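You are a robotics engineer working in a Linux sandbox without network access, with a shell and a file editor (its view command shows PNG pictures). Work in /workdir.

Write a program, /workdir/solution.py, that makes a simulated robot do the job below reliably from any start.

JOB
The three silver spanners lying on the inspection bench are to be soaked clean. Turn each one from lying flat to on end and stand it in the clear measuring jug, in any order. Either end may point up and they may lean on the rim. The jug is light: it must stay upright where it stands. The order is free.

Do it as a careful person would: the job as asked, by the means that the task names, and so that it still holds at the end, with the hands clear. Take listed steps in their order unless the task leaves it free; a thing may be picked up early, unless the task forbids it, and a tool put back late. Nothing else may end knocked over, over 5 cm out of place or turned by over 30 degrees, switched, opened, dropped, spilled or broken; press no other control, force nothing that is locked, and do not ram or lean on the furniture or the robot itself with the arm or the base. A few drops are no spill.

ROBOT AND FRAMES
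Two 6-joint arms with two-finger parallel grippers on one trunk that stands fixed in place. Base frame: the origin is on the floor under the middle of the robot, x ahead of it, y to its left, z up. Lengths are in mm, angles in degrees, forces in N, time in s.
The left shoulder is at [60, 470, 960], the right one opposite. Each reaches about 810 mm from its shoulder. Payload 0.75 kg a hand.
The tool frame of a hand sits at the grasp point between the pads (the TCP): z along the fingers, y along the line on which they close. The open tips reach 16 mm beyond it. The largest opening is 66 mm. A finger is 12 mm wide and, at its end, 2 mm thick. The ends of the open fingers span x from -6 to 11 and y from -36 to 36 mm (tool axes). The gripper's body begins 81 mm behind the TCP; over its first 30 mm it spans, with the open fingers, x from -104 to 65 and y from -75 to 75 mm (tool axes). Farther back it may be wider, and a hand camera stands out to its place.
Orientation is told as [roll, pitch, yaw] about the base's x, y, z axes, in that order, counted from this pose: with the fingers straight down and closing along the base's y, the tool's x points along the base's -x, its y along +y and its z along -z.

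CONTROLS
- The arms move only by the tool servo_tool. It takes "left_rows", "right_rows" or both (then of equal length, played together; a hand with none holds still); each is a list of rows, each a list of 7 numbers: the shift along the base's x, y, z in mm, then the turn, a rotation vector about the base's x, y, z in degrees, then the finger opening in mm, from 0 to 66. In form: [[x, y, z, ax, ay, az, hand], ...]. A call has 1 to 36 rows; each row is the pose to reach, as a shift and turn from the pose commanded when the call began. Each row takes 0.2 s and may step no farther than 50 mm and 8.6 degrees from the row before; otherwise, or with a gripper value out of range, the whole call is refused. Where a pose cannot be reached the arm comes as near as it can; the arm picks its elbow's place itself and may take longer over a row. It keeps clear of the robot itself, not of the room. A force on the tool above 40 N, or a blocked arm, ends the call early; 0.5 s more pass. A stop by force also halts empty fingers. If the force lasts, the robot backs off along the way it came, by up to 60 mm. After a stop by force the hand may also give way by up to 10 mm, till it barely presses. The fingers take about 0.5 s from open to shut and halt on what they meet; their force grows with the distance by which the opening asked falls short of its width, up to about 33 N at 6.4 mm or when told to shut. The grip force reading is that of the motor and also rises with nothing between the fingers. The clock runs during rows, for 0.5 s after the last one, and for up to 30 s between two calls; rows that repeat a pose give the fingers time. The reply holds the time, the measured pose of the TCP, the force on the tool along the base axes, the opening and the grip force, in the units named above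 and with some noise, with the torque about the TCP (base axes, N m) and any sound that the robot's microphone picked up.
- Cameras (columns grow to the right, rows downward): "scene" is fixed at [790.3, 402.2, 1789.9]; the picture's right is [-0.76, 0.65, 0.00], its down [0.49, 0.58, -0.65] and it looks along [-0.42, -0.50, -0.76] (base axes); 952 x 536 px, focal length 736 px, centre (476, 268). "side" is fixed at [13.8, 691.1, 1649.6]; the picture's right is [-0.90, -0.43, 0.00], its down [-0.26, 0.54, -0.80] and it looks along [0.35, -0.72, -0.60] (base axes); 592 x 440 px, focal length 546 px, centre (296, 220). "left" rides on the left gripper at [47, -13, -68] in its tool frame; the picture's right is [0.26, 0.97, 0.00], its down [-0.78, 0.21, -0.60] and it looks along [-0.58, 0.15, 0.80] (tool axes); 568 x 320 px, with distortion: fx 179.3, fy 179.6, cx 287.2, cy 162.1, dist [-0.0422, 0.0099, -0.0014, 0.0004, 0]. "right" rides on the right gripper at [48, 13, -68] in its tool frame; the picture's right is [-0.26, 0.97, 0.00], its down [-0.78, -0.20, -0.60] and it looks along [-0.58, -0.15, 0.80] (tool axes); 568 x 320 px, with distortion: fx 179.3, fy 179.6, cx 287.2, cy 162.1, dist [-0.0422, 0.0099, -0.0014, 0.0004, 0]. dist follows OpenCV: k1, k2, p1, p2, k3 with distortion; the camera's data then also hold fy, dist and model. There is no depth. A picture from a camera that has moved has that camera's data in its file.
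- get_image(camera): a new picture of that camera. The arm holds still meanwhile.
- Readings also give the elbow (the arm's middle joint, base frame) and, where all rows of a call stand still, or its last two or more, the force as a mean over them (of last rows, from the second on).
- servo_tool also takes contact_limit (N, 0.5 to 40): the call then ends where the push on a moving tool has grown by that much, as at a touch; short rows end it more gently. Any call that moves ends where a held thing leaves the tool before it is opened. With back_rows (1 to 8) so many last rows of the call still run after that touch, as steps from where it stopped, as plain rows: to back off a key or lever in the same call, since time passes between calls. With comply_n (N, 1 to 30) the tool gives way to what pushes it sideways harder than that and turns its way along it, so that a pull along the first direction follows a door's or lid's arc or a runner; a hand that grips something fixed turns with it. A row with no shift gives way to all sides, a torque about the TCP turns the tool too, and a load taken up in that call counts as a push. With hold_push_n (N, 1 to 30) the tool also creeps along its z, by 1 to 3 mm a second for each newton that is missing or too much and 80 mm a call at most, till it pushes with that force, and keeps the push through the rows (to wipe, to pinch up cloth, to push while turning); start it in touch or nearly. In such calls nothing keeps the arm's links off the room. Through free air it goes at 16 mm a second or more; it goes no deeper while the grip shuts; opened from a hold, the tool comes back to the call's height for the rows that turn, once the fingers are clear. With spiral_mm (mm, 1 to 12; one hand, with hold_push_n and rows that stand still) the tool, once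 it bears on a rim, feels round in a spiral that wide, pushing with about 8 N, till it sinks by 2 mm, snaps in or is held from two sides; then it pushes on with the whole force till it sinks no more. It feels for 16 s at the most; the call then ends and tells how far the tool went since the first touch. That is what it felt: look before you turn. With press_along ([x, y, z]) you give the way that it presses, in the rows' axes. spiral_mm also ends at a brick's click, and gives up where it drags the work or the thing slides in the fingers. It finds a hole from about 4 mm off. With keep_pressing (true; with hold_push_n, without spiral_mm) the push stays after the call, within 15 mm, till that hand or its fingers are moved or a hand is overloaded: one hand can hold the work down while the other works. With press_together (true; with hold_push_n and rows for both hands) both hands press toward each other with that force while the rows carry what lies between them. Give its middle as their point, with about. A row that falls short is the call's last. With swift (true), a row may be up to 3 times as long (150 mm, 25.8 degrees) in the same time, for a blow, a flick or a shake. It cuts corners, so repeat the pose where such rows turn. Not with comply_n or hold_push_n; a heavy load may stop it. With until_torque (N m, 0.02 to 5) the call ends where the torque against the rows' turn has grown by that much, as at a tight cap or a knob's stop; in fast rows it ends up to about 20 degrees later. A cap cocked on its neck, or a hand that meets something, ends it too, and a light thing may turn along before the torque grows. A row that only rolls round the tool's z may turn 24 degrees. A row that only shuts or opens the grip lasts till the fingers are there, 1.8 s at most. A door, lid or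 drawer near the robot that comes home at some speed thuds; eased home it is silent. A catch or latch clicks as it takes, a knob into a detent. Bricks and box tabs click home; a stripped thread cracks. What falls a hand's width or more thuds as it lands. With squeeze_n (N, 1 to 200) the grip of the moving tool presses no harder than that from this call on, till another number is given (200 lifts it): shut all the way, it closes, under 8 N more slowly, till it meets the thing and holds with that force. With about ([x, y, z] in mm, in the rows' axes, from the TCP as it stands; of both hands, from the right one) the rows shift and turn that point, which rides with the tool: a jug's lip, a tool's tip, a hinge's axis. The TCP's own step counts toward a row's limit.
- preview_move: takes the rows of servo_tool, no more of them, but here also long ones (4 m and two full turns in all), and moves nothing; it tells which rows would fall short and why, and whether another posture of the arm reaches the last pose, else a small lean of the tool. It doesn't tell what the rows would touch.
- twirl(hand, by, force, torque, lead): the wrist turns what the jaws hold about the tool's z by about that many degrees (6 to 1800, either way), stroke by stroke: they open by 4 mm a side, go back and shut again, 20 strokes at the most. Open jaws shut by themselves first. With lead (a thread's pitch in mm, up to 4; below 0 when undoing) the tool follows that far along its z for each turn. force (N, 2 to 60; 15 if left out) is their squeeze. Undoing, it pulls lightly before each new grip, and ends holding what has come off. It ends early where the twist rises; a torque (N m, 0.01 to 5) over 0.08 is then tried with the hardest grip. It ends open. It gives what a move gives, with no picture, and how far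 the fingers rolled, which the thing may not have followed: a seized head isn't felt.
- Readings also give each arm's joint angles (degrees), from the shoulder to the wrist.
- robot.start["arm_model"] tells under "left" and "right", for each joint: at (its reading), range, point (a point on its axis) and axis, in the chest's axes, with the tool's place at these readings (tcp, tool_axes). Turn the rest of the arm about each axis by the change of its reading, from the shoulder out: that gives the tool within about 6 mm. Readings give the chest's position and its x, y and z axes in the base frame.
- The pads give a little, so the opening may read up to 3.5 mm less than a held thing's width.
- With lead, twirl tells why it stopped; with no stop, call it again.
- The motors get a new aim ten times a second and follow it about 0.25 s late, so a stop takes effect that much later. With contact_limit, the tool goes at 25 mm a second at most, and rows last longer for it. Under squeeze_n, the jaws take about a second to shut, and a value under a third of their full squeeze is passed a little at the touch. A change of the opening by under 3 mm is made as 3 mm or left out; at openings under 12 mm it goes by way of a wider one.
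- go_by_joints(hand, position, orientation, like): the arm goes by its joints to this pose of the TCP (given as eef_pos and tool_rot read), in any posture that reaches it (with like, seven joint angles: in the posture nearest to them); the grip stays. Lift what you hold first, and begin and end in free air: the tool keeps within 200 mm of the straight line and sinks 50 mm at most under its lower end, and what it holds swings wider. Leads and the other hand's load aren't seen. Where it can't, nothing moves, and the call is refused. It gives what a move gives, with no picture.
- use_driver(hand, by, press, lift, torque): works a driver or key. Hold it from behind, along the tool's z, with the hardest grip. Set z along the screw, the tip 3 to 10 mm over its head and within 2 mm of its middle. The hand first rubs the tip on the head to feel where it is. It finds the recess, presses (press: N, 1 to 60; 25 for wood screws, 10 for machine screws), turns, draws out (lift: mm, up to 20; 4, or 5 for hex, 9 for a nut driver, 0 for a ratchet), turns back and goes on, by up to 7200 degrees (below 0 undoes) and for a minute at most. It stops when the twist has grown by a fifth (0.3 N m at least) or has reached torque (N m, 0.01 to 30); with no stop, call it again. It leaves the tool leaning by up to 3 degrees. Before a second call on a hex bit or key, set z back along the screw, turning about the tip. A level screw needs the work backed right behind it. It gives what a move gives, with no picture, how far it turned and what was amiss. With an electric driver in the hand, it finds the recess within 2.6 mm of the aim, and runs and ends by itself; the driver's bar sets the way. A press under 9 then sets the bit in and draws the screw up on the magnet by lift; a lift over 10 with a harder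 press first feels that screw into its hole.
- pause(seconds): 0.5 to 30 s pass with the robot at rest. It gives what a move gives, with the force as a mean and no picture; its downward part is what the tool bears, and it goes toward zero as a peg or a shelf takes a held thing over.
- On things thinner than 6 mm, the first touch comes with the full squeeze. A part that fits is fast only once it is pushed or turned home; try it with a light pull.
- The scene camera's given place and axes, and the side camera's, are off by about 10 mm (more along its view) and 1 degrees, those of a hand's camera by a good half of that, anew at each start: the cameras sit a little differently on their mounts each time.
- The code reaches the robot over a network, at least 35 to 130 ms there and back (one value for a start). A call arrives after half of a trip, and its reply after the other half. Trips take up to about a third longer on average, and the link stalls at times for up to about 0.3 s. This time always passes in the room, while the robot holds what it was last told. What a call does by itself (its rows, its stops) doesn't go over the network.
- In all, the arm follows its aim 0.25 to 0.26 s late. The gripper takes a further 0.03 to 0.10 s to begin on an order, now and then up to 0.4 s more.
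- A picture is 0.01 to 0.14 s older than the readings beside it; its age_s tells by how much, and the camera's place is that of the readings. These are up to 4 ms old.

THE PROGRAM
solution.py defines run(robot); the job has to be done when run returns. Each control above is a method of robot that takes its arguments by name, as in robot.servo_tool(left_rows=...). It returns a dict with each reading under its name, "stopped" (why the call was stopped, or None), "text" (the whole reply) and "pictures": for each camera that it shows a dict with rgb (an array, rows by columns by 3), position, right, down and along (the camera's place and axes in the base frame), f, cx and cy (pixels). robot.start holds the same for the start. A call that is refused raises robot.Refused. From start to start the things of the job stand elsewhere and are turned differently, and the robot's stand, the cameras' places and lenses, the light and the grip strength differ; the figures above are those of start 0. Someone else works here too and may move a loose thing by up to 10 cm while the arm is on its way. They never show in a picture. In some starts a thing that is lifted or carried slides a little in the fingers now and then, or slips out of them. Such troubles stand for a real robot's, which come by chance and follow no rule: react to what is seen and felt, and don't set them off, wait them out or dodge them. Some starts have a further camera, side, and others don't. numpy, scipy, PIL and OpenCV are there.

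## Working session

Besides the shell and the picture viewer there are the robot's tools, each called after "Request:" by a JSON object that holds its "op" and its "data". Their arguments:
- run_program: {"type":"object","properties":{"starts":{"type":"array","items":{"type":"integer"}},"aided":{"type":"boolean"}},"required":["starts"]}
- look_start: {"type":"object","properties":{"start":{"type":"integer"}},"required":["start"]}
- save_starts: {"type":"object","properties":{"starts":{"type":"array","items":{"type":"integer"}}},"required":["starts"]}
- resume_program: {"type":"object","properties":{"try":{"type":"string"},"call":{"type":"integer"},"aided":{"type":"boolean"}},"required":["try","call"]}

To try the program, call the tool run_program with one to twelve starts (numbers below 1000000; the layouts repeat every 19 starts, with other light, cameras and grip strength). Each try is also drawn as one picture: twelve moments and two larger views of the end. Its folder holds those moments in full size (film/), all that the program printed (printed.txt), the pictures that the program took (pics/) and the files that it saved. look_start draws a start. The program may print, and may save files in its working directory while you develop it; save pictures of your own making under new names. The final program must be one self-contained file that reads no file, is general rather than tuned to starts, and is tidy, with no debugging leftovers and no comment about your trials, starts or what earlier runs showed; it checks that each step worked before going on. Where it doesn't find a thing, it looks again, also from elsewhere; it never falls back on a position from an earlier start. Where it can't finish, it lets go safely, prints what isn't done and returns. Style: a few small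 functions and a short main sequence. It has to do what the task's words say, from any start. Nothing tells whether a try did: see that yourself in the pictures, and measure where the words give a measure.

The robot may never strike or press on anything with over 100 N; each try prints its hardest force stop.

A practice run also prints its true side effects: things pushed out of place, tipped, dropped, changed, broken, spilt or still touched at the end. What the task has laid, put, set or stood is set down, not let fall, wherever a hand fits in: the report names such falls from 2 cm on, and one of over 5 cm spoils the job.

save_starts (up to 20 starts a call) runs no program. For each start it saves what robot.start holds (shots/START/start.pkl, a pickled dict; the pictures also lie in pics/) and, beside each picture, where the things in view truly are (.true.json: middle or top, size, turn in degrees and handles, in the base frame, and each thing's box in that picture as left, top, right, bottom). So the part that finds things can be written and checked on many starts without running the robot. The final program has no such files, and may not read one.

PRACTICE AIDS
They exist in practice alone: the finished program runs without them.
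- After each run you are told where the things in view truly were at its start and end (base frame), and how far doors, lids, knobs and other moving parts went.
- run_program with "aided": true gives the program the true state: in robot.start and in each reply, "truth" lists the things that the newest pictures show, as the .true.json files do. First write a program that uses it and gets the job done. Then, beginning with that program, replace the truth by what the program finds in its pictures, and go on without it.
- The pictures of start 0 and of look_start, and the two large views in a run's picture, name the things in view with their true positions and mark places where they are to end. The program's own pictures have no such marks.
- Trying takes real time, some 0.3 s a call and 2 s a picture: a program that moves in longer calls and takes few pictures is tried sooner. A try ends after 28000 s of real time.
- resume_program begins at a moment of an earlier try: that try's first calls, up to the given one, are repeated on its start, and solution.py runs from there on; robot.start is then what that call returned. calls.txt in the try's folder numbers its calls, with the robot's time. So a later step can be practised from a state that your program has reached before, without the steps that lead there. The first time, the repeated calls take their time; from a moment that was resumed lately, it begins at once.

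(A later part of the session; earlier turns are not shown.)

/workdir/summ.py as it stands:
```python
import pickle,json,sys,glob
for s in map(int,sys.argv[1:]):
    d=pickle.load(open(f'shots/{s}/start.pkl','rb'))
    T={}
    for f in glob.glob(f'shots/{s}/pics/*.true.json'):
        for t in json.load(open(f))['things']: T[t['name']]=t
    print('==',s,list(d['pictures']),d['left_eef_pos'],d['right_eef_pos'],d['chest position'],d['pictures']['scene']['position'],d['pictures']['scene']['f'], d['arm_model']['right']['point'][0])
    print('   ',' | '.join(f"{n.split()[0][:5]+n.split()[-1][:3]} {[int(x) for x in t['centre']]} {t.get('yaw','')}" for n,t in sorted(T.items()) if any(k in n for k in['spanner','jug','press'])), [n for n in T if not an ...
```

```bash
cd /workdir; python3 summ.py $(seq 100 119) $(seq 5000 5019) | paste - - | awk '{print}' | sed -E "s/\[60.0.*-48..\]//; s/presslev.*pressram/P/" | cut -c1-20,42-50,100-290 | head -40
python3 -c "
from PIL import Image
import json
W=Image.new('RGB',(1600,1200))
for i,s in enumerate([0,4,13,19]):
    T=json.load(open(f'shots/{s}/pics/000_scene.true.json'))['things']
    B=[t['box'] for t in T if 'box' in t and ('spanner' in t['name'] or 'jug' in t['name'])]
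    cx=(min(b[0] for b in B)+max(b[2] for b in B))//2; cy=(min(b[1] for b in B)+max(b[3] for b in B))//2
    W.paste(Image.open(f'shots/{s}/pics/000_scene.png').crop((cx-160,cy-120,cx+160,cy+120)).resize((800,600),Image.BICUBIC),((i%2)*800,(i//2)*600))
W.save('/tmp/m0.png')
"
```

```text
== 100 ['scene', 'ri [300.6, 3, 960.0] [ 724.7  670.1 1622.4] 736.3 	    measujug [477, -321, 932] -45.0 | ninetspa [417, -205, 865] -135.0 | pressram [573, -7, 1052]  | sevenspa [375, -163, 865] -135.0 | thirtspa [332, 
== 101 ['scene', 'ri [301.0, 1, 960.0] [ 795.5  526.3 1724.3] 736.3 	    measujug [565, -40, 932] 0.0 | ninetspa [440, 0, 865] -90.0 | P [410, 250, 1052]  | sevenspa [380, 0, 865] -90.0 | thirtspa [320, 0, 864] -90.0 []
== 102 ['scene', 'ri [281.0,  960.1] [   3.3  323.2 1774.8] 707.1 	    measujug [515, 110, 932] 0.0 | ninetspa [390, 150, 865] -90.0 | P [360, 400, 1052]  | sevenspa [330, 150, 865] -90.0 | thirtspa [270, 150, 864] -90.0
== 103 ['scene', 'ri [300.9, 3, 960.0] [ 844.7  593.  1635.5] 736.3 	    measujug [565, -90, 932] 0.0 | ninetspa [440, -50, 865] -90.0 | P [410, 200, 1052]  | sevenspa [380, -50, 865] -90.0 | thirtspa [320, -50, 864] -90
== 104 ['scene', 'ri [301.0, , 960.3] [ 744.2  513.1 1760.2] 736.3 	    measujug [515, -90, 932] 0.0 | ninetspa [390, -50, 865] -90.0 | P [360, 200, 1052]  | sevenspa [330, -50, 865] -90.0 | thirtspa [270, -50, 864] -90.
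== 105 ['scene', 'ri [301.8,  959.9] [ 142.2 -620.4 1725.3] 736.3 	    measujug [565, 10, 932] 0.0 | ninetspa [440, 50, 865] -90.0 | P [410, 300, 1052]  | sevenspa [380, 50, 865] -90.0 | thirtspa [320, 50, 864] -90.0 []
== 106 ['scene', 'ri [300.9, , 960.0] [   6.8  668.9 1703.4] 674.0 	    measujug [515, -40, 932] 0.0 | ninetspa [390, 0, 865] -90.0 | P [360, 250, 1052]  | sevenspa [330, 0, 865] -90.0 | thirtspa [270, 0, 864] -90.0 ['de
== 107 ['scene', 'ri [300.9,  960.0] [ 622.6  591.1 1805.2] 736.3 	    measujug [565, -90, 932] 0.0 | ninetspa [440, -50, 865] -90.0 | P [410, 200, 1052]  | sevenspa [380, -50, 865] -90.0 | thirtspa [320, -50, 864] -90.0
== 108 ['scene', 'ri [274.5,  960.0] [ 702.9 -766.2 1511.5] 736.3 	    measujug [515, 110, 932] 0.0 | ninetspa [390, 150, 865] -90.0 | P [360, 400, 1052]  | sevenspa [330, 150, 865] -90.0 | thirtspa [270, 150, 864] -90.0
== 109 ['scene', 'ri [300.6,  960.1] [ 921.1  420.9 1666.1] 736.3 	    measujug [565, -90, 932] 0.0 | ninetspa [440, -50, 865] -90.0 | P [410, 200, 1052]  | sevenspa [380, -50, 865] -90.0 | thirtspa [320, -50, 864] -90.0
== 110 ['scene', 'ri [300.5, , 960.1] [ 920.9  589.2 1560. ] 736.3 	    measujug [565, -90, 932] 0.0 | ninetspa [440, -50, 865] -90.0 | P [410, 200, 1052]  | sevenspa [380, -50, 865] -90.0 | thirtspa [320, -50, 864] -90.
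== 111 ['scene', 'ri [292.6,  959.9] [  874.  -1053.6  1705.5] 736.3 	    measujug [615, 60, 932] 0.0 | ninetspa [490, 100, 865] -90.0 | P [460, 350, 1052]  | sevenspa [430, 100, 865] -90.0 | thirtspa [370, 100, 864] -90
== 112 ['scene', 'ri [300.9, , 960.2] [ 852.   515.  1684.9] 736.3 	    measujug [565, -90, 932] 0.0 | ninetspa [440, -50, 865] -90.0 | P [410, 200, 1052]  | sevenspa [380, -50, 865] -90.0 | thirtspa [320, -50, 864] -90.
== 113 ['scene', 'ri [283.1, , 959.8] [ 257.4 -655.7 1720.3] 736.3 	    measujug [515, 110, 932] 0.0 | ninetspa [390, 150, 865] -90.0 | P [360, 400, 1052]  | sevenspa [330, 150, 865] -90.0 | thirtspa [270, 150, 864] -90.
== 114 ['scene', 'ri [300.2, , 960.1] [ 179.6  692.5 1755.8] 736.3 	    measujug [565, -90, 932] 0.0 | ninetspa [440, -50, 865] -90.0 | P [410, 200, 1052]  | sevenspa [380, -50, 865] -90.0 | thirtspa [320, -50, 864] -90.
== 115 ['scene', 'ri [300.0, , 960.2] [ 859.7  499.  1641.3] 736.3 	    measujug [515, -40, 932] 0.0 | ninetspa [390, 0, 865] -90.0 | P [360, 250, 1052]  | sevenspa [330, 0, 865] -90.0 | thirtspa [270, 0, 864] -90.0 ['de
== 116 ['scene', 'ri [300.9, 0, 959.8] [ 301.6  642.1 1754.7] 736.3 	    measujug [477, -321, 932] -45.0 | ninetspa [417, -205, 865] -135.0 | sevenspa [375, -163, 865] -135.0 | thirtspa [332, -120, 864] -135.0 []
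== 117 ['scene', 'ri [300.7, 1, 960.1] [ 933.8   34.1 1830.1] 736.3 	    measujug [477, -321, 932] -45.0 | ninetspa [417, -205, 865] -135.0 | pressram [573, -7, 1052]  | sevenspa [375, -163, 865] -135.0 | thirtspa [332, 
== 118 ['scene', 'ri [300.1, , 960.1] [ 217.6  646.9 1724.8] 736.3 	    measujug [615, 10, 932] 0.0 | ninetspa [490, 50, 865] -90.0 | P [460, 300, 1052]  | sevenspa [430, 50, 865] -90.0 | thirtspa [370, 50, 864] -90.0 []
== 119 ['scene', 'ri [300.5,  960.0] [ 526.6  617.9 1762.6] 545.6 	    measujug [477, -321, 932] -45.0 | ninetspa [417, -205, 865] -135.0 | pressram [573, -7, 1052]  | sevenspa [375, -163, 865] -135.0 | thirtspa [332, -1
== 5000 ['scene', 'r] [300.8,.1, 959.8] [ 666.3 1004.5 1816.6] 736.3 	    measujug [477, -321, 932] -45.0 | ninetspa [417, -205, 865] -135.0 | sevenspa [375, -163, 865] -135.0 | thirtspa [332, -120, 864] -135.0 []
== 5001 ['scene', 'r] [263.4,, 959.9] [ 847.7  166.9 1690.1] 689.0 	    measujug [615, 10, 932] 0.0 | ninetspa [490, 50, 865] -90.0 | P [460, 300, 1052]  | sevenspa [430, 50, 865] -90.0 | thirtspa [370, 50, 864] -90.0 []
== 5002 ['scene', 'r] [300.5,1, 960.0] [ 824.6  554.3 1669.9] 736.3 	    measujug [477, -321, 932] -45.0 | ninetspa [417, -205, 865] -135.0 | pressram [573, -7, 1052]  | sevenspa [375, -163, 865] -135.0 | thirtspa [332, 
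== 5003 ['scene', 'r] [301.0,1, 960.1] [-6.0000e-01  6.5530e+02  1.6916e+03] 668.4 	    measujug [565, -40, 932] 0.0 | ninetspa [440, 0, 865] -90.0 | P [410, 250, 1052]  | sevenspa [380, 0, 865] -90.0 | thirtspa [320, 0,
== 5004 ['scene', 'r] [301.1,, 959.9] [ 826.8 -607.5 1557. ] 736.3 	    measujug [515, 110, 932] 0.0 | ninetspa [390, 150, 865] -90.0 | P [360, 400, 1052]  | sevenspa [330, 150, 865] -90.0 | thirtspa [270, 150, 864] -90.
== 5005 ['scene', 'r] [301.0,0, 960.0] [ 189.5  628.8 1804.4] 736.3 	    measujug [565, -90, 932] 0.0 | ninetspa [440, -50, 865] -90.0 | P [410, 200, 1052]  | sevenspa [380, -50, 865] -90.0 | thirtspa [320, -50, 864] -90
== 5006 ['scene', 'r] [300.8,0, 959.9] [1027.8  767.3 1827.4] 736.3 	    measujug [515, -90, 932] 0.0 | ninetspa [390, -50, 865] -90.0 | P [360, 200, 1052]  | sevenspa [330, -50, 865] -90.0 | thirtspa [270, -50, 864] -90
== 5007 ['scene', 'r] [300.1,, 960.0] [ 665.1 -546.9 1763.4] 736.3 	    measujug [565, 10, 932] 0.0 | ninetspa [440, 50, 865] -90.0 | P [410, 300, 1052]  | sevenspa [380, 50, 865] -90.0 | thirtspa [320, 50, 864] -90.0 []
== 5008 ['scene', 'r] [265.4,2, 959.9] [ -70.1 -616.7 1647.2] 709.9 	    measujug [515, -40, 932] 0.0 | ninetspa [390, 0, 865] -90.0 | P [360, 250, 1052]  | sevenspa [330, 0, 865] -90.0 | thirtspa [270, 0, 864] -90.0 []
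== 5009 ['scene', 'r] [301.0,0, 960.1] [ 713.1  546.4 1762.2] 736.3 	    measujug [565, -90, 932] 0.0 | ninetspa [440, -50, 865] -90.0 | P [410, 200, 1052]  | sevenspa [380, -50, 865] -90.0 | thirtspa [320, -50, 864] -90
== 5010 ['scene', 'r] [301.0,1, 960.0] [-111.8  413.2 1639.8] 624.7 	    measujug [515, 110, 932] 0.0 | ninetspa [390, 150, 865] -90.0 | P [360, 400, 1052]  | sevenspa [330, 150, 865] -90.0 | thirtspa [270, 150, 864] -90
== 5011 ['scene', 'r] [300.9,.1, 960.1] [ 191.3  628.3 1808.3] 736.3 	    measujug [565, -90, 932] 0.0 | ninetspa [440, -50, 865] -90.0 | P [410, 200, 1052]  | sevenspa [380, -50, 865] -90.0 | thirtspa [320, -50, 864] -9
== 5012 ['scene', 'r] [300.4,, 960.0] [  54.3  616.4 1728.5] 575.2 	    measujug [565, -90, 932] 0.0 | ninetspa [440, -50, 865] -90.0 | P [410, 200, 1052]  | sevenspa [380, -50, 865] -90.0 | thirtspa [320, -50, 864] -90.
== 5013 ['scene', 'r] [279.1,1, 960.0] [ 137.9 -663.4 1685.7] 554.8 	    measujug [615, 60, 932] 0.0 | ninetspa [490, 100, 865] -90.0 | P [460, 350, 1052]  | sevenspa [430, 100, 865] -90.0 | thirtspa [370, 100, 864] -90.
== 5014 ['scene', 'r] [300.5,.2, 960.1] [ 906.1  237.3 1745.1] 736.3 	    measujug [565, -90, 932] 0.0 | ninetspa [440, -50, 865] -90.0 | P [410, 200, 1052]  | sevenspa [380, -50, 865] -90.0 | thirtspa [320, -50, 864] -9
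== 5015 ['scene', 'r] [265.0,0, 960.0] [ 937.4 -544.7 1518.4] 736.3 	    measujug [515, 110, 932] 0.0 | ninetspa [390, 150, 865] -90.0 | P [360, 400, 1052]  | sevenspa [330, 150, 865] -90.0 | thirtspa [270, 150, 864] -90
== 5016 ['scene', 'r] [300.7,, 959.8] [1018.8  424.8 1562.1] 736.3 	    measujug [565, -90, 932] 0.0 | ninetspa [440, -50, 865] -90.0 | P [410, 200, 1052]  | sevenspa [380, -50, 865] -90.0 | thirtspa [320, -50, 864] -90.
== 5017 ['scene', 'r] [261.6,.1, 960.0] [  866.4 -1020.8  1648.1] 736.3 	    measujug [515, -40, 932] 0.0 | ninetspa [390, 0, 865] -90.0 | P [360, 250, 1052]  | sevenspa [330, 0, 865] -90.0 | thirtspa [270, 0, 864] -90.0
== 5018 ['scene', 'r] [300.8,1, 960.0] [ 658.4  628.1 1707.1] 689.4 	    measujug [477, -321, 932] -45.0 | ninetspa [417, -205, 865] -135.0 | pressram [573, -7, 1052]  | sevenspa [375, -163, 865] -135.0 | thirtspa [332, 
== 5019 ['scene', 'r] [300.8,1, 960.0] [1112.6  -90.1 1643.3] 736.3 	    measujug [477, -321, 932] -45.0 | ninetspa [417, -205, 865] -135.0 | sevenspa [375, -163, 865] -135.0 | thirtspa [332, -120, 864] -135.0 []
```

View /tmp/m0.png

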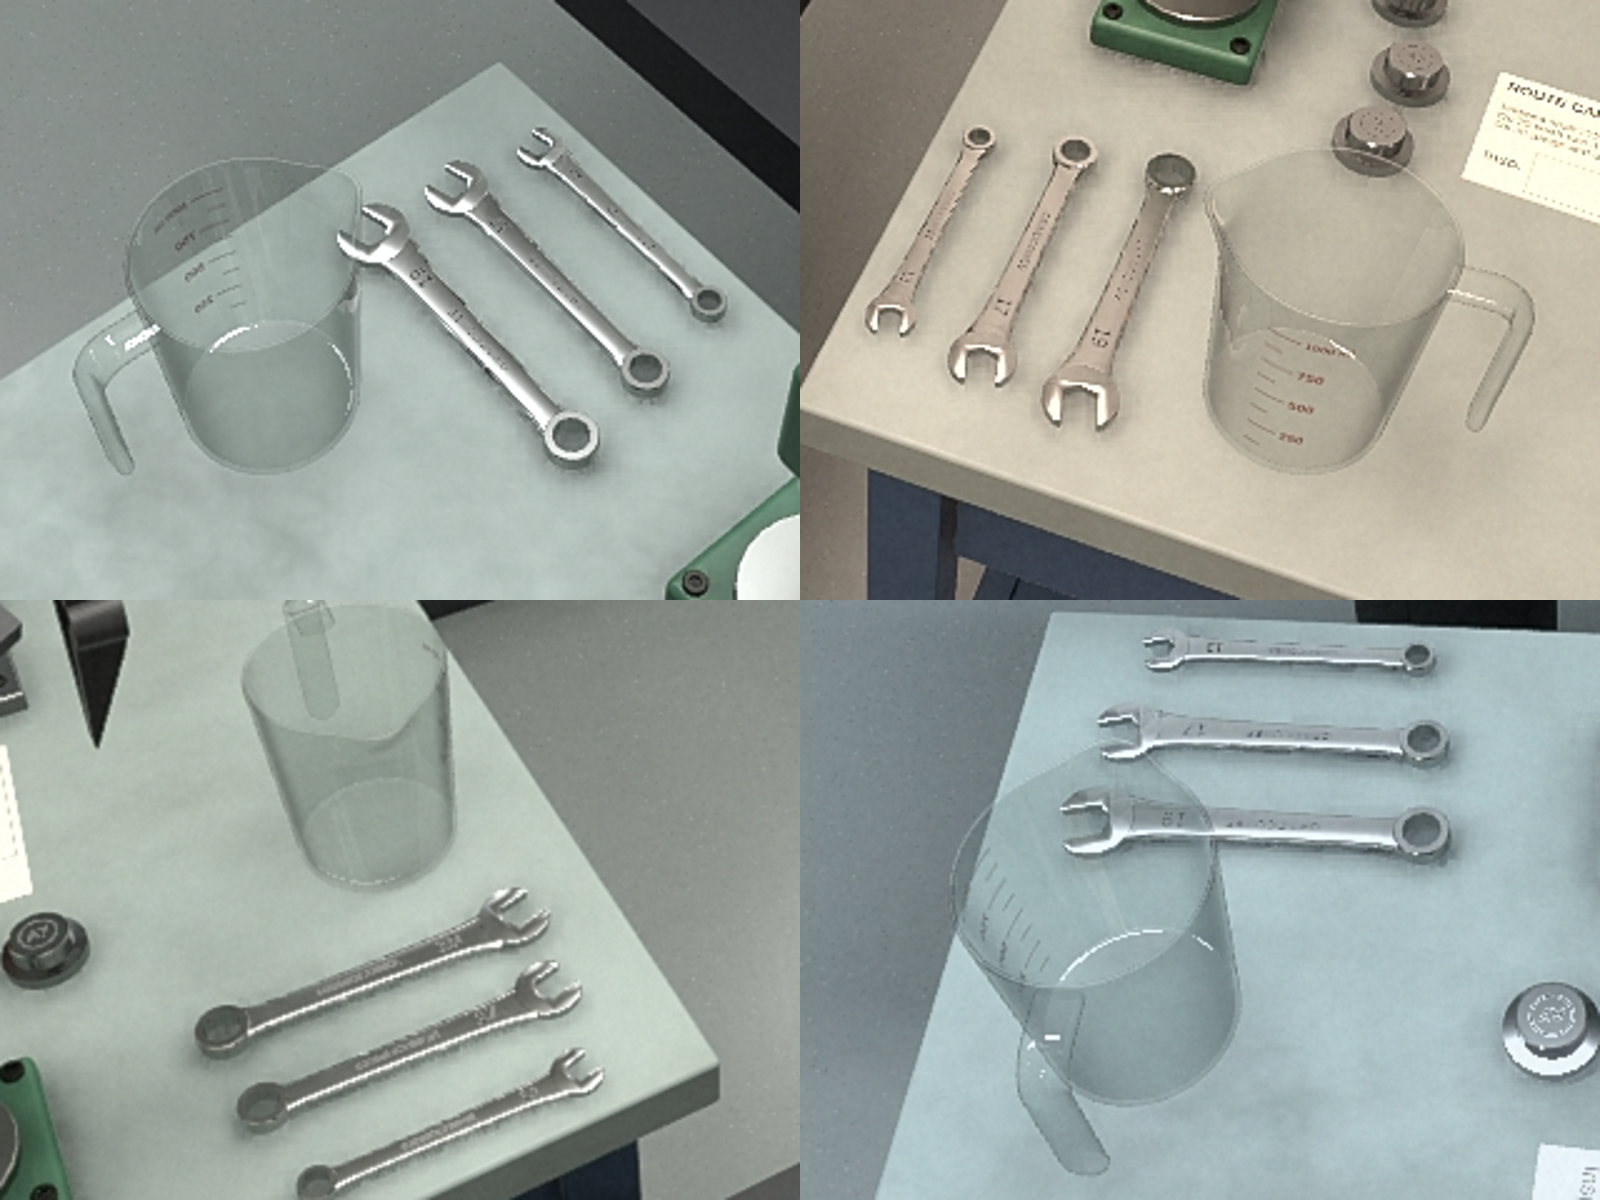

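```bash
cd /workdir; python3 -c "
import cv2,scipy,numpy;print(cv2.__version__,scipy.__version__,numpy.__version__)
import pickle,numpy as np
np.set_printoptions(precision=2,suppress=True)
for s in (0,4):
  d=pickle.load(open(f'shots/{s}/start.pkl','rb'))
  for h in ('left','right'):
    m=d['arm_model'][h];P=np.array(m['point'])
    u=P[3]-P[1];f=P[5]-P[3]
    print(h,m['at'],np.linalg.norm(u),np.linalg.norm(f),np.linalg.norm(P[5]-m['tcp']),'upper from vert',np.degrees(np.arctan2(np.hypot(*u[:2])*np.sign(u[0]),u[2])),'fore',np.degrees(np.arctan2(np.hypot(*f[:2]),f[2])))
"; python3 -c "import matplotlib; print('mpl')"; free -g | head -2
python3 -c "
from PIL import Image
W=Image.new('RGB',(1600,1100))
for i,(s,c) in enumerate([(8,(160,70)),(7,(540,60)),(11,(570,100)),(10,(430,100)),(14,(830,230)),(3,(290,90))]):
    cx,cy=c
    W.paste(Image.open(f'shots/{s}/pics/000_scene.png').crop((cx-105,cy-105,cx+105,cy+112)).resize((533,550),Image.BICUBIC).point(lambda v:255*(v/255)**0.6),((i%3)*533,(i//3)*550))
W.save('/tmp/m0.png')
"
```

```text
4.12.0 1.16.1 2.3.5
left [-0.11, -17.11, 0.0, 82.75, 0.03, 114.75, -0.18] 305.8060496458499 300.03281487197364 199.80425420896324 upper from vert -5.8746815705719175 fore 65.63037786891383
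right [49.31, 7.94, 0.0, 53.56, 0.08, 119.0, 49.09] 305.850731566887 300.0453632369612 199.70783660137124 upper from vert 19.164767837071086 fore 61.51505128733992
left [59.73, 20.97, 0.0, 33.99, -0.06, 125.54, 59.67] 305.8740263572571 300.0002333332426 199.8076324868497 upper from vert 32.2100208079708 fore 54.94707278527228
right [-0.01, -19.25, 0.0, 90.73, -0.01, 108.95, 0.01] 305.894916597187 300.03723102308487 199.80492986911008 upper from vert -8.024146340843156 fore 71.48050856208724
               total        used        free      shared  buff/cache   available
Mem:               3           0           3           0           0           3Traceback (most recent call last):
  File "<string>", line 1, in <module>
    import matplotlib; print('mpl')
    ^^^^^^^^^^^^^^^^^
ModuleNotFoundError: No module named 'matplotlib'
```

View /tmp/m0.png

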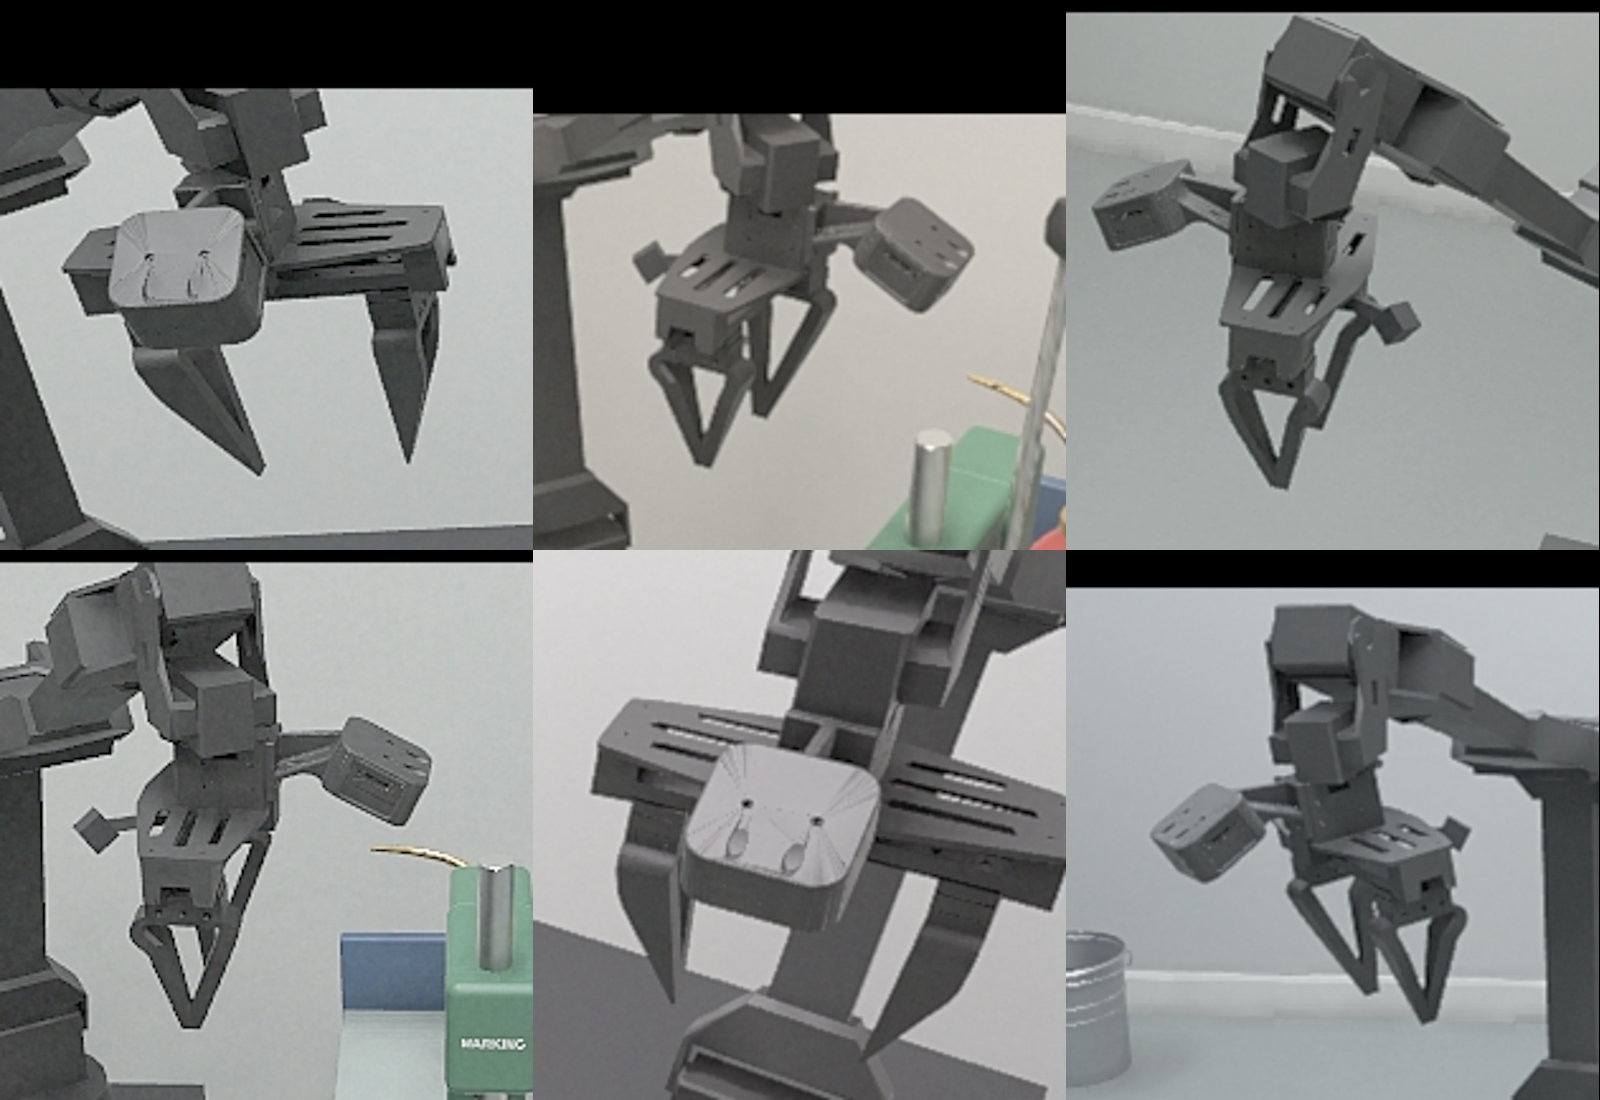

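```bash
cd /workdir; mkdir -p dev; cat > dev/base.py <<'E'
import numpy as np, pickle, time
from scipy.spatial.transform import Rotation as Rot
np.set_printoptions(precision=1,suppress=True,linewidth=200)
Z=np.array([0,0,1.])
R0=np.diag([-1.,1,-1])
def unit(v): return np.asarray(v,float)/np.linalg.norm(v)
def rv(v): return Rot.from_rotvec(v,degrees=True).as_matrix()
def lg(R): return Rot.from_matrix(R).as_rotvec(degrees=True)
LOG=[]
class Arm:
    def __init__(s,robot,hand):
        s.robot=robot;s.hand=hand;s.grip=66;s.take(robot.start)
    def take(s,r):
        s.r=r;h=s.hand
        s.p=np.array(r[h+'_eef_pos']);s.R=Rot.from_euler('xyz',r[h+'_tool_rot'],degrees=True).as_matrix()@R0
        s.f=np.array(r[h+'_ft_force']);s.open=r[h+'_opening']
    def rows(s,rows,**k):
        s.take(s.robot.servo_tool(**{s.hand+'_rows':[[float(x) for x in r] for r in rows]},**k))
    def path(s,poses,grip=None,mm=25,deg=6,tag='',**k):
        if grip is not None:s.grip=grip
        out=[];p,R=s.p,s.R
        for q,Q in poses:
            w=lg(Q@R.T);n=int(max(1,np.ceil(np.linalg.norm(q-p)/mm),np.ceil(np.linalg.norm(w)/deg)))
            out+=[(p+(q-p)*i/n,rv(w*i/n)@R) for i in range(1,n+1)];p,R=q,Q
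        p0,Q0=s.p,s.R
        for i in range(0,len(out),36):
            ch=out[i:i+36]
            s.rows([[*(q-p0),*lg(Q@Q0.T),s.grip] for q,Q in ch],**k);p0,Q0=ch[-1]
            if s.r['stopped']:break
        s.show(tag,p,R)
    def show(s,tag,p=None,R=None):
        print(f"{tag:8s} t={s.r['t']:.1f} p",s.p,*(('err',s.p-p,lg(s.R@R.T)) if p is not None else ()),'F',s.f,'op',s.open,s.r[s.hand+'_finger_force'],s.r['stopped'] or '')
    def go(s,p,R,**k): s.path([(np.array(p,float),R)],**k)
    def pic(s,cams,tag):
        T={}
        for c in cams:
            r=s.robot.get_image(camera=c)
            LOG.append(dict(tag=tag,cam=c,pic=r['pictures'][c],truth=r.get('truth'),p=s.p,R=s.R,open=s.open,q=s.r[s.hand+'_joint angles']))
            t=r['truth'];t=t['things'] if isinstance(t,dict) else t
            T.update({x['name'].split()[0]:x for x in t})
        pickle.dump(LOG,open('log.pkl','wb'))
        return T
def tshow(T):
    for k in ('nineteen','seventeen','thirteen','measuring'):
        if k in T and (k=='measuring' or T[k]['tilt']>3 or T[k]['centre'][2]>868): print('      ',k,{a:b for a,b in T[k].items() if a not in('name','size','box')})
E
cat dev/base.py > solution.py; cat >> solution.py <<'E'
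def run(robot):
    a=Arm(robot,'right')
    T=a.pic(['scene','right'],'start')
    J=T['measuring'];jy=np.radians(J['yaw']);J=np.array(J['centre'])-15*np.array([np.cos(jy),np.sin(jy),0]);J[2]=860
    rad=unit((J-[60,-470,0])*[1,1,0]);lat=np.cross(Z,rad)
    al=np.radians(25)
    for name,s_,lane,side in(('nineteen',155,0,1),('seventeen',150,26,-1),('thirteen',135,-26,-1)):
        S=T[name];L=S['size'][0];y=np.radians(S['yaw']);u=np.array([np.cos(y),np.sin(y),0]);c=np.array(S['centre'])
        tip=c-u*L/2;g=tip+u*s_
        z=-u*np.sin(al)-Z*np.cos(al);x=u*np.cos(al)-Z*np.sin(al);R=np.c_[x,np.cross(z,x),z]
        p=g-z*10
        a.go(p+Z*200,R,grip=44,tag='high');a.pic(['right'],'high')
        if name=='nineteen':print(a.r['text'],a.r.keys(),list(a.r['pictures']))
        a.go(p+Z*70,R,tag='pre');a.go(p+Z*70,R,tag='pre');a.pic(['right','scene','side'],'pre')
        a.go(p+Z*25,R,tag='low');a.go(p+Z*25,R,tag='low');a.pic(['right'],'low')
        for i in range(9):
            a.rows([[0,0,-4,0,0,0,44]]*3);a.show('step')
            if a.f[2]>12:break
        a.pic(['right','scene'],'touch')
        a.rows([[0,0,3,0,0,0,44]]*2);a.show('back')
        a.grip=0;a.rows([[0,0,0,0,0,0,0]]*3);a.show('shut');tshow(a.pic(['right'],'shut'))
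        tt=R.T@(tip-p);ut=R.T@u;nt=R.T@Z
        def pose(tp,up,face):
            face=unit(face-up*(face@up));Q=np.c_[up,face,np.cross(up,face)]@np.c_[ut,nt,np.cross(ut,nt)].T
            return tp-Q@tt,Q
        a.go(p+Z*30,R,tag='lift',mm=10);tshow(a.pic(['right'],'lift'))
        a.path([pose(tip+Z*30,u*np.cos(t)+Z*np.sin(t),Z*np.cos(t)-u*np.sin(t)) for t in np.radians([10,20])],tag='x');tshow(a.pic(['right'],'lift2'))
        a.go(p+Z*2,R,mm=10,tag='down');a.grip=44;a.rows([[0,0,0,0,0,0,44]]*3);a.go(p+Z*70,R,tag='up')
E
```

```text
(no output)
```

```bash
cd /workdir; cat >> dev/base.py <<'E'
SH={'left':np.array([60,470,960.]),'right':np.array([60,-470,960.])}
def ik(hand,p,R):
    w=p-199.8*R[:,2]-SH[hand];d=np.linalg.norm(w);dd=min(d,605.8)
    az=np.arctan2(w[1],w[0]);m=np.arccos(w[2]/d)
    a=m-np.arccos((305.9**2+dd*dd-300**2)/(2*305.9*dd));b=m+np.arccos((300**2+dd*dd-305.9**2)/(600*dd))
    W=Rot.from_euler('ZY',[az,b]).as_matrix().T@R
    return np.r_[np.degrees([az,a,b]),Rot.from_matrix(W).as_euler('ZYZ',degrees=True)],d
def fk(hand,q):
    E=lambda s,a:Rot.from_euler(s,a,degrees=True).as_matrix()
    F=E('ZY',q[[0,2]]);R=F@E('ZYZ',q[3:])
    return SH[hand]+305.9*E('ZY',q[:2])[:,2]+300*F[:,2]+199.8*R[:,2],R
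def jpath(hand,A,B,n=12):
    qa,qb=ik(hand,*A)[0],ik(hand,*B)[0]
    return [(A[0]+(B[0]-A[0])*t,fk(hand,qa+(qb-qa)*t)[1]) for t in np.linspace(0,1,n+1)[1:]]
E
cat dev/base.py > solution.py; cat > dev/e1.py <<'E'
def run(robot):
    H='right'
    a=Arm(robot,H)
    T=a.pic(['scene','right'],'start')
    J=T['measuring'];jy=np.radians(J['yaw']);J=np.array(J['centre'])-15*np.array([np.cos(jy),np.sin(jy),0]);J[2]=860
    rad=rv([0,0,-15])@unit((J-SH[H])*[1,1,0]);lat=np.cross(Z,rad)
    al=np.radians(25)
    for name,s_,lane in(('nineteen',155,24),('seventeen',150,0),('thirteen',135,-24)):
        S=T[name];L=S['size'][0];y=np.radians(S['yaw']);u=np.array([np.cos(y),np.sin(y),0]);c=np.array(S['centre'])
        tip=c-u*L/2;g=tip+u*s_
        z=-u*np.sin(al)-Z*np.cos(al);x=u*np.cos(al)-Z*np.sin(al);R=np.c_[x,np.cross(z,x),z]
        p=g-z*10
        a.path(jpath(H,(a.p,a.R),(p+Z*200,R)),grip=44,tag='high');a.pic(['right'],'high')
        if name=='nineteen':print(a.r['text'],a.r.keys(),list(a.r['pictures']))
        a.go(p+Z*70,R,tag='pre');a.go(p+Z*70,R,tag='pre');a.pic(['right','scene','side'],'pre')
        a.go(p+Z*25,R,tag='low');a.go(p+Z*25,R,tag='low');a.pic(['right'],'low')
        for i in range(12):
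            a.rows([[0,0,-4,0,0,0,44]]*3);a.show('step')
            if a.f[2]>14:break
        a.pic(['right','scene'],'touch')
        a.rows([[0,0,3,0,0,0,44]]*2);a.show('back')
        a.grip=0;a.rows([[0,0,0,0,0,0,0]]*3);a.show('shut');tshow(a.pic(['right'],'shut'))
        tt=R.T@(tip-p);ut=R.T@u;nt=R.T@Z
        def pose(tp,up,face):
            face=unit(face-up*(face@up));Q=np.c_[up,face,np.cross(up,face)]@np.c_[ut,nt,np.cross(ut,nt)].T
            return tp-Q@tt,Q
        a.go(p+Z*40,R,tag='lift',mm=10);tshow(a.pic(['right'],'lift'))
        a.go(p+Z*200,R,tag='lift2');tshow(a.pic(['right'],'lift2'))
        def at(h,off,lean): 
            return pose(J+rad*lane+lat*off+Z*h,Z*np.cos(np.radians(lean))-lat*np.sin(np.radians(lean)),-rad)
        A=at(185,-10,20);print(ik(H,*A))
        a.path(jpath(H,(a.p,a.R),A),tag='over');a.go(*A,tag='over');print(a.r['right_joint angles']);tshow(a.pic(['right','scene','side'],'over'))
        a.go(*at(100,5,18),tag='mid',mm=10);tshow(a.pic(['right','scene'],'mid'))
        a.go(*at(25,18,18),tag='in',mm=10);a.go(*at(25,18,18),tag='in',mm=10);tshow(a.pic(['right','scene'],'in'))
        a.go(*at(7,18,18),tag='in',mm=5);tshow(a.pic(['right','scene','side'],'set'))
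        a.grip=36;a.rows([[0,0,0,0,0,0,36]]*3);a.show('open');tshow(a.pic(['right','scene'],'open'))
        a.go(a.p-a.R[:,2]*50+Z*30,a.R,tag='out',mm=10);tshow(a.pic(['right'],'out'))
        a.go(a.p+Z*80,a.R,tag='out');T.update(a.pic(['right','scene','side'],'out2'));tshow(T)
E
cat dev/e1.py >> solution.py
```

```text
(no output)
```

Request:
{"op": "run_program", "data": {"starts": [0], "aided": true}}

```text
start 0: the program ran to its end; ended at 127 s after 149 calls; force stops 1, the hardest at 40 N; side effects: none; picture: runs/004_start0/film.png
truly, at the start (base frame, mm): nineteen millimetre spanner middle [440.0, -50.0, 865.0], turned -90.0 degrees; measuring jug middle [565.0, -90.0, 932.0], turned 0.0 degrees; seventeen millimetre spanner middle [380.0, -50.0, 865.0], turned -90.0 degrees; thirteen millimetre spanner middle [320.0, -50.0, 864.0], turned -90.0 degrees; press lever middle [452.0, 256.0, 1180.0], turned to -0.0 degrees (shut 0.0, open 100.0); oil can middle [410.0, 500.0, 953.0], turned -15.0 degrees; press ram middle [410.0, 200.0, 1052.0], slid to -0.0 (shut 0.0, open 60.0); oil pad tin middle [585.0, 510.0, 870.0], turned -90.0 degrees; rubber stamp middle [600.0, 380.0, 899.0], turned -10.0 degrees; steel end plug middle [545.0, 265.0, 871.0], turned 50.0 degrees
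truly, at the end (base frame, mm): nineteen millimetre spanner middle [440.0, -50.0, 865.0], turned -90.0 degrees; measuring jug middle [536.0, -97.0, 932.0], turned -15.0 degrees; seventeen millimetre spanner middle [650.0, -18.0, 865.0], turned -143.0 degrees; thirteen millimetre spanner middle [316.0, -86.0, 864.0], turned -122.0 degrees; press lever middle [452.0, 256.0, 1180.0], turned to -0.0 degrees (shut 0.0, open 100.0); oil can middle [410.0, 500.0, 953.0], turned -15.0 degrees; press ram middle [410.0, 200.0, 1052.0], slid to -0.0 (shut 0.0, open 60.0); steel end plug middle [550.0, 120.0, 871.0], turned -90.0 degrees; oil pad tin middle [585.0, 510.0, 870.0], turned -90.0 degrees; rubber stamp middle [600.0, 380.0, 899.0], turned -10.0 degrees; route card middle [685.0, 165.0, 860.0], turned -4.0 degrees; steel end plug middle [545.0, 265.0, 871.0], turned 50.0 degrees
truly, parts that move: press lever turns from 0 (shut) to 100 (open) degrees: -0 at the start, -0 to -0 on the way, -0 at the end; press ram slides from 0 (shut) to 60 (open) mm: -0 at the start, -0 to -0 on the way, -0 at the end
lt': 179, 'foot_top_z': [858.0, 871.0], 'handles': [[649.0, -20.0, 865.0]]}
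       thirteen {'centre': [316.0, -86.0, 864.0], 'yaw': -122.0, 'tilt': 6, 'foot_top_z': [855.0, 872.0], 'handles': [[315.0, -86.0, 864.0]]}
       measuring {'centre': [535.0, -98.0, 932.0], 'yaw': -14.0, 'tilt': 0, 'foot_top_z': [860.0, 1005.0], 'handles': [[613.0, -117.0, 940.0]]}
in       t=120.6 p [ 529.1 -125.5 1016.7] err [-0.1  0.4 17.3] [ 0.6 -1.7 -0.2] F [ 1.3 -1.1 11.8] op 0.0 26.1 
       seventeen {'centre': [649.0, -19.0, 865.0], 'yaw': -143.0, 'tilt': 179, 'foot_top_z': [858.0, 871.0], 'handles': [[649.0, -20.0, 865.0]]}
       thirteen {'centre': [316.0, -86.0, 864.0], 'yaw': -122.0, 'tilt': 6, 'foot_top_z': [855.0, 872.0], 'handles': [[315.0, -86.0, 864.0]]}
       measuring {'centre': [535.0, -98.0, 933.0], 'yaw': -14.0, 'tilt': 0, 'foot_top_z': [860.0, 1005.0], 'handles': [[613.0, -117.0, 940.0]]}
open     t=123.1 p [ 528.2 -124.2 1023.3] F [-0.8  1.2  2.6] op 35.8 0.0 
       seventeen {'centre': [649.0, -19.0, 865.0], 'yaw': -143.0, 'tilt': 179, 'foot_top_z': [858.0, 871.0], 'handles': [[649.0, -20.0, 865.0]]}
       thirteen {'centre': [316.0, -86.0, 864.0], 'yaw': -122.0, 'tilt': 6, 'foot_top_z': [855.0, 872.0], 'handles': [[315.0, -86.0, 864.0]]}
       measuring {'centre': [539.0, -106.0, 937.0], 'yaw': -13.0, 'tilt': 7, 'foot_top_z': [853.0, 1020.0], 'handles': [[618.0, -124.0, 939.0]]}
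out      t=125.2 p [ 493.3 -150.7 1029.8] err [  5.2  -2.6 -41.3] [-0.3  1.3 -0.7] F [12.7  9.8 -3.9] op 35.8 0.0 
       seventeen {'centre': [650.0, -18.0, 865.0], 'yaw': -143.0, 'tilt': 179, 'foot_top_z': [858.0, 871.0], 'handles': [[649.0, -19.0, 865.0]]}
       thirteen {'centre': [316.0, -86.0, 864.0], 'yaw': -122.0, 'tilt': 6, 'foot_top_z': [855.0, 872.0], 'handles': [[315.0, -86.0, 864.0]]}
       measuring {'centre': [536.0, -97.0, 932.0], 'yaw': -15.0, 'tilt': 0, 'foot_top_z': [860.0, 1005.0], 'handles': [[614.0, -118.0, 940.0]]}
out      t=126.8 p [ 493.  -150.2 1102.3] err [-0.3  0.5 -7.5] [-0.8  0.7  0.2] F [ 3.9 -1.3 -7.6] op 35.8 0.1 
       seventeen {'centre': [650.0, -18.0, 865.0], 'yaw': -143.0, 'tilt': 179, 'foot_top_z': [858.0, 871.0], 'handles': [[649.0, -19.0, 865.0]]}
       thirteen {'centre': [316.0, -86.0, 864.0], 'yaw': -122.0, 'tilt': 6, 'foot_top_z': [855.0, 872.0], 'handles': [[315.0, -86.0, 864.0]]}
       measuring {'centre': [536.0, -97.0, 932.0], 'yaw': -15.0, 'tilt': 0, 'foot_top_z': [860.0, 1005.0], 'handles': [[614.0, -118.0, 940.0]]}
```

```bash
cd /workdir; ls runs/004_start0; grep -v '^  ' runs/004_start0/printed.txt | cut -c1-170 | sed -n '1p;17,62p'
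```

```text
calls.txt
film
film.png
log.pkl
pics
printed.txt
solution.py
high     t=5.5 p [ 436.3 -104.2 1074.9] err [-3.7 -3.   0.8] [-0.1  1.5  0.1] F [-6.8 -4.2  0.5] op 44.2 0.1 
right_joint angles: [36.5, 24.2, 0.0, 56.8, 20.7, 85.0, -52.6]
right_elbow: [202.9, -363.9, 1209.0]
right joints allow a turn about the tool's z of: [220.0, -120.0]
chest position: [-0.0, 0.0, 960.1]
chest axes: [[1.0, 0.0, 0.0], [0.0, 1.0, 0.0], [0.0, 0.0, 1.0]] dict_keys(['stopped', 'text', 't', 'left_eef_pos', 'left_tool_rot', 'left_ft_force', 'left_moment', 'left_
pre      t=7.3 p [ 442.1 -102.2  948.9] err [ 2.1 -1.   4.8] [ 0.3 -0.3  0.2] F [3.6 2.6 6.5] op 44.2 0.0 
pre      t=8.1 p [ 440.7 -101.4  942.7] err [ 0.7 -0.2 -1.4] [ 0.2 -0.2  0.1] F [-2.2 -2.3  3.1] op 44.2 0.0 
low      t=9.6 p [450.  -95.7 933.6] err [10.   5.5 34.5] [ 2.7 -4.5  0.8] F [ 8.5  4.  30.1] op 44.2 0.1 
low      t=10.7 p [450.2 -95.7 934.1] err [10.2  5.5 35. ] [ 2.8 -4.6  1. ] F [2.  1.8 0.6] op 44.2 0.1 stopped in row 2 (right hand): the force on the tool passed its li
step     t=11.9 p [450.7 -95.2 934.3] F [6.5 5.  4.1] op 44.2 0.0 
step     t=13.0 p [452.  -94.7 933.5] F [8.6 6.3 7.9] op 44.2 0.1 
step     t=14.2 p [453.1 -94.1 933.1] F [ 7.5  6.3 11.4] op 44.2 0.1 
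step     t=15.3 p [454.  -93.6 932.9] F [ 8.5  6.3 12.7] op 44.2 0.0 
step     t=16.5 p [454.9 -93.2 932.5] F [ 8.8  5.2 16. ] op 44.2 0.0 
back     t=17.6 p [455.  -93.4 932.3] F [1.  1.1 9.4] op 44.2 0.0 
shut     t=19.0 p [455.  -93.7 932.2] F [ 5.4  2.2 11. ] op 0.0 25.1 
lift     t=20.2 p [443.8 -99.2 934.2] err [ 3.8  2.  20.1] [ 1.6 -2.9  1.1] F [-10.9  -8.   18. ] op 0.0 24.3 
lift2    t=22.0 p [ 433.  -103.8 1032.9] err [ -7.   -2.6 -41.2] [-2.9  5.6 -1.8] F [-9.5 -7.5 -8.9] op 0.0 24.2 
(array([  31.6,   27.5,   81.9,    0.4,   31.5, -158.6]), np.float64(538.8968825271525))
over     t=27.5 p [ 592.  -139.3 1185.1] err [ 3.3  4.3 -9.5] [-1.6  3.1  2. ] F [-7.5 -2.  -6.9] op 0.0 24.9 
over     t=28.2 p [ 595.1 -143.2 1192.1] err [ 6.4  0.4 -2.5] [-0.5 -0.1 -0.1] F [22.9 12.8  9.9] op 0.0 25.1 
[31.4, 17.5, 0.0, 64.2, 0.2, 31.8, -158.9]
mid      t=30.9 p [ 577.7 -128.2 1114.5] err [-3.2 -3.2  3.1] [ 0.1 -0.2 -0.2] F [16.9 12.4  4.8] op 0.0 24.3 
in       t=33.7 p [ 569.9 -115.2 1059.6] err [-6.  -2.2 23.2] [ 1.3 -2.2  0.1] F [0.7 4.1 2.7] op 0.0 24.3 
in       t=34.9 p [ 571.7 -112.4 1030.1] err [-4.2  0.6 -6.3] [-0.3  0.5  0.3] F [-10.9 -12.1   2.1] op 0.0 25.0 
in       t=36.2 p [ 578.  -113.  1022.2] err [ 2.1 -0.   3.8] [ 0.2  0.  -0.1] F [-6.1 -2.7  4.1] op 0.0 24.3 
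open     t=38.1 p [ 578.4 -113.1 1022.3] F [-0.6  1.2  0.2] op 35.8 0.1 
out      t=40.2 p [ 545.1 -134.7 1053.1] err [  6.    2.  -19.1] [-0.6  1.1 -0.1] F [12.8 10.5 -4.5] op 35.8 0.1 
out      t=41.7 p [ 544.5 -134.4 1123.9] err [-0.6  0.3 -9.2] [-0.6  0.8 -0.1] F [  0.8  -0.2 -10.6] op 35.8 0.1 
high     t=47.3 p [ 375.4 -106.5 1101. ] err [-4.6 -3.3 26.9] [-3.6 -0.8 -0.5] F [-14.9 -13.4 -12.2] op 44.2 0.1 
pre      t=49.3 p [ 379.4 -102.7  951.7] err [-0.6  0.5  7.6] [-0.1  0.2 -0.1] F [3.1 3.4 7.3] op 44.2 0.0 
pre      t=50.1 p [ 379.5 -102.3  943.4] err [-0.5  0.9 -0.7] [ 0.3 -0.3  0.1] F [2.  2.4 8.4] op 44.2 0.0 
low      t=51.3 p [ 380.5 -104.5  899.6] err [ 0.5 -1.3  0.5] [0.2 0.3 0.3] F [2.6 1.9 6.6] op 44.2 0.0 
low      t=52.0 p [ 381.7 -104.3  897.4] err [ 1.7 -1.1 -1.7] [ 0.2 -0.  -0.1] F [2.4 0.9 6.2] op 44.2 0.1 
step     t=53.3 p [ 381.5 -104.   893. ] F [3.1 1.  6.3] op 44.2 0.0 
step     t=54.5 p [ 381.3 -103.8  889.6] F [3.2 1.5 6.5] op 44.2 0.1 
step     t=55.6 p [ 381.6 -103.7  886.4] F [2.3 3.  6.5] op 44.2 0.1 
step     t=56.8 p [ 381.9 -103.5  882.7] F [ 5.9  3.3 10.9] op 44.2 0.0 
step     t=57.9 p [ 382.3 -103.7  882.6] F [ 4.5 -1.9 16.3] op 44.5 2.1 
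back     t=59.0 p [ 382.1 -103.7  882.6] F [ 0.6 -2.  11.3] op 44.2 0.9 
shut     t=60.4 p [ 379.5 -101.4  882.5] F [ 1.4  0.9 10.9] op 20.5 32.8 
lift     t=61.8 p [ 374.4 -108.5  885.9] err [ -5.6  -5.3 -28.2] [-2.2  2.   0.1] F [ -1.3  -0.3 -11.3] op 20.5 33.3 
lift2    t=64.2 p [ 388.1  -97.  1075.9] err [8.1 6.2 1.8] [-0.3 -0.1  0.1] F [ -3.5  -2.  -10.4] op 19.8 32.9 
(array([  32.4,   22.2,   85. ,   -1. ,   28.4, -157.1]), np.float64(517.2188610987658))
over     t=69.7 p [ 563.7 -152.3 1200.8] err [-2.3 -0.9 10.9] [-1.3  3.6  3. ] F [-18.9  -9.3 -10.8] op 19.2 32.9 
over     t=70.4 p [ 573.1 -150.6 1184.7] err [ 7.1  0.8 -5.2] [-0.5  0.1 -0.2] F [12.5  6.7  6.4] op 19.2 33.3 
```

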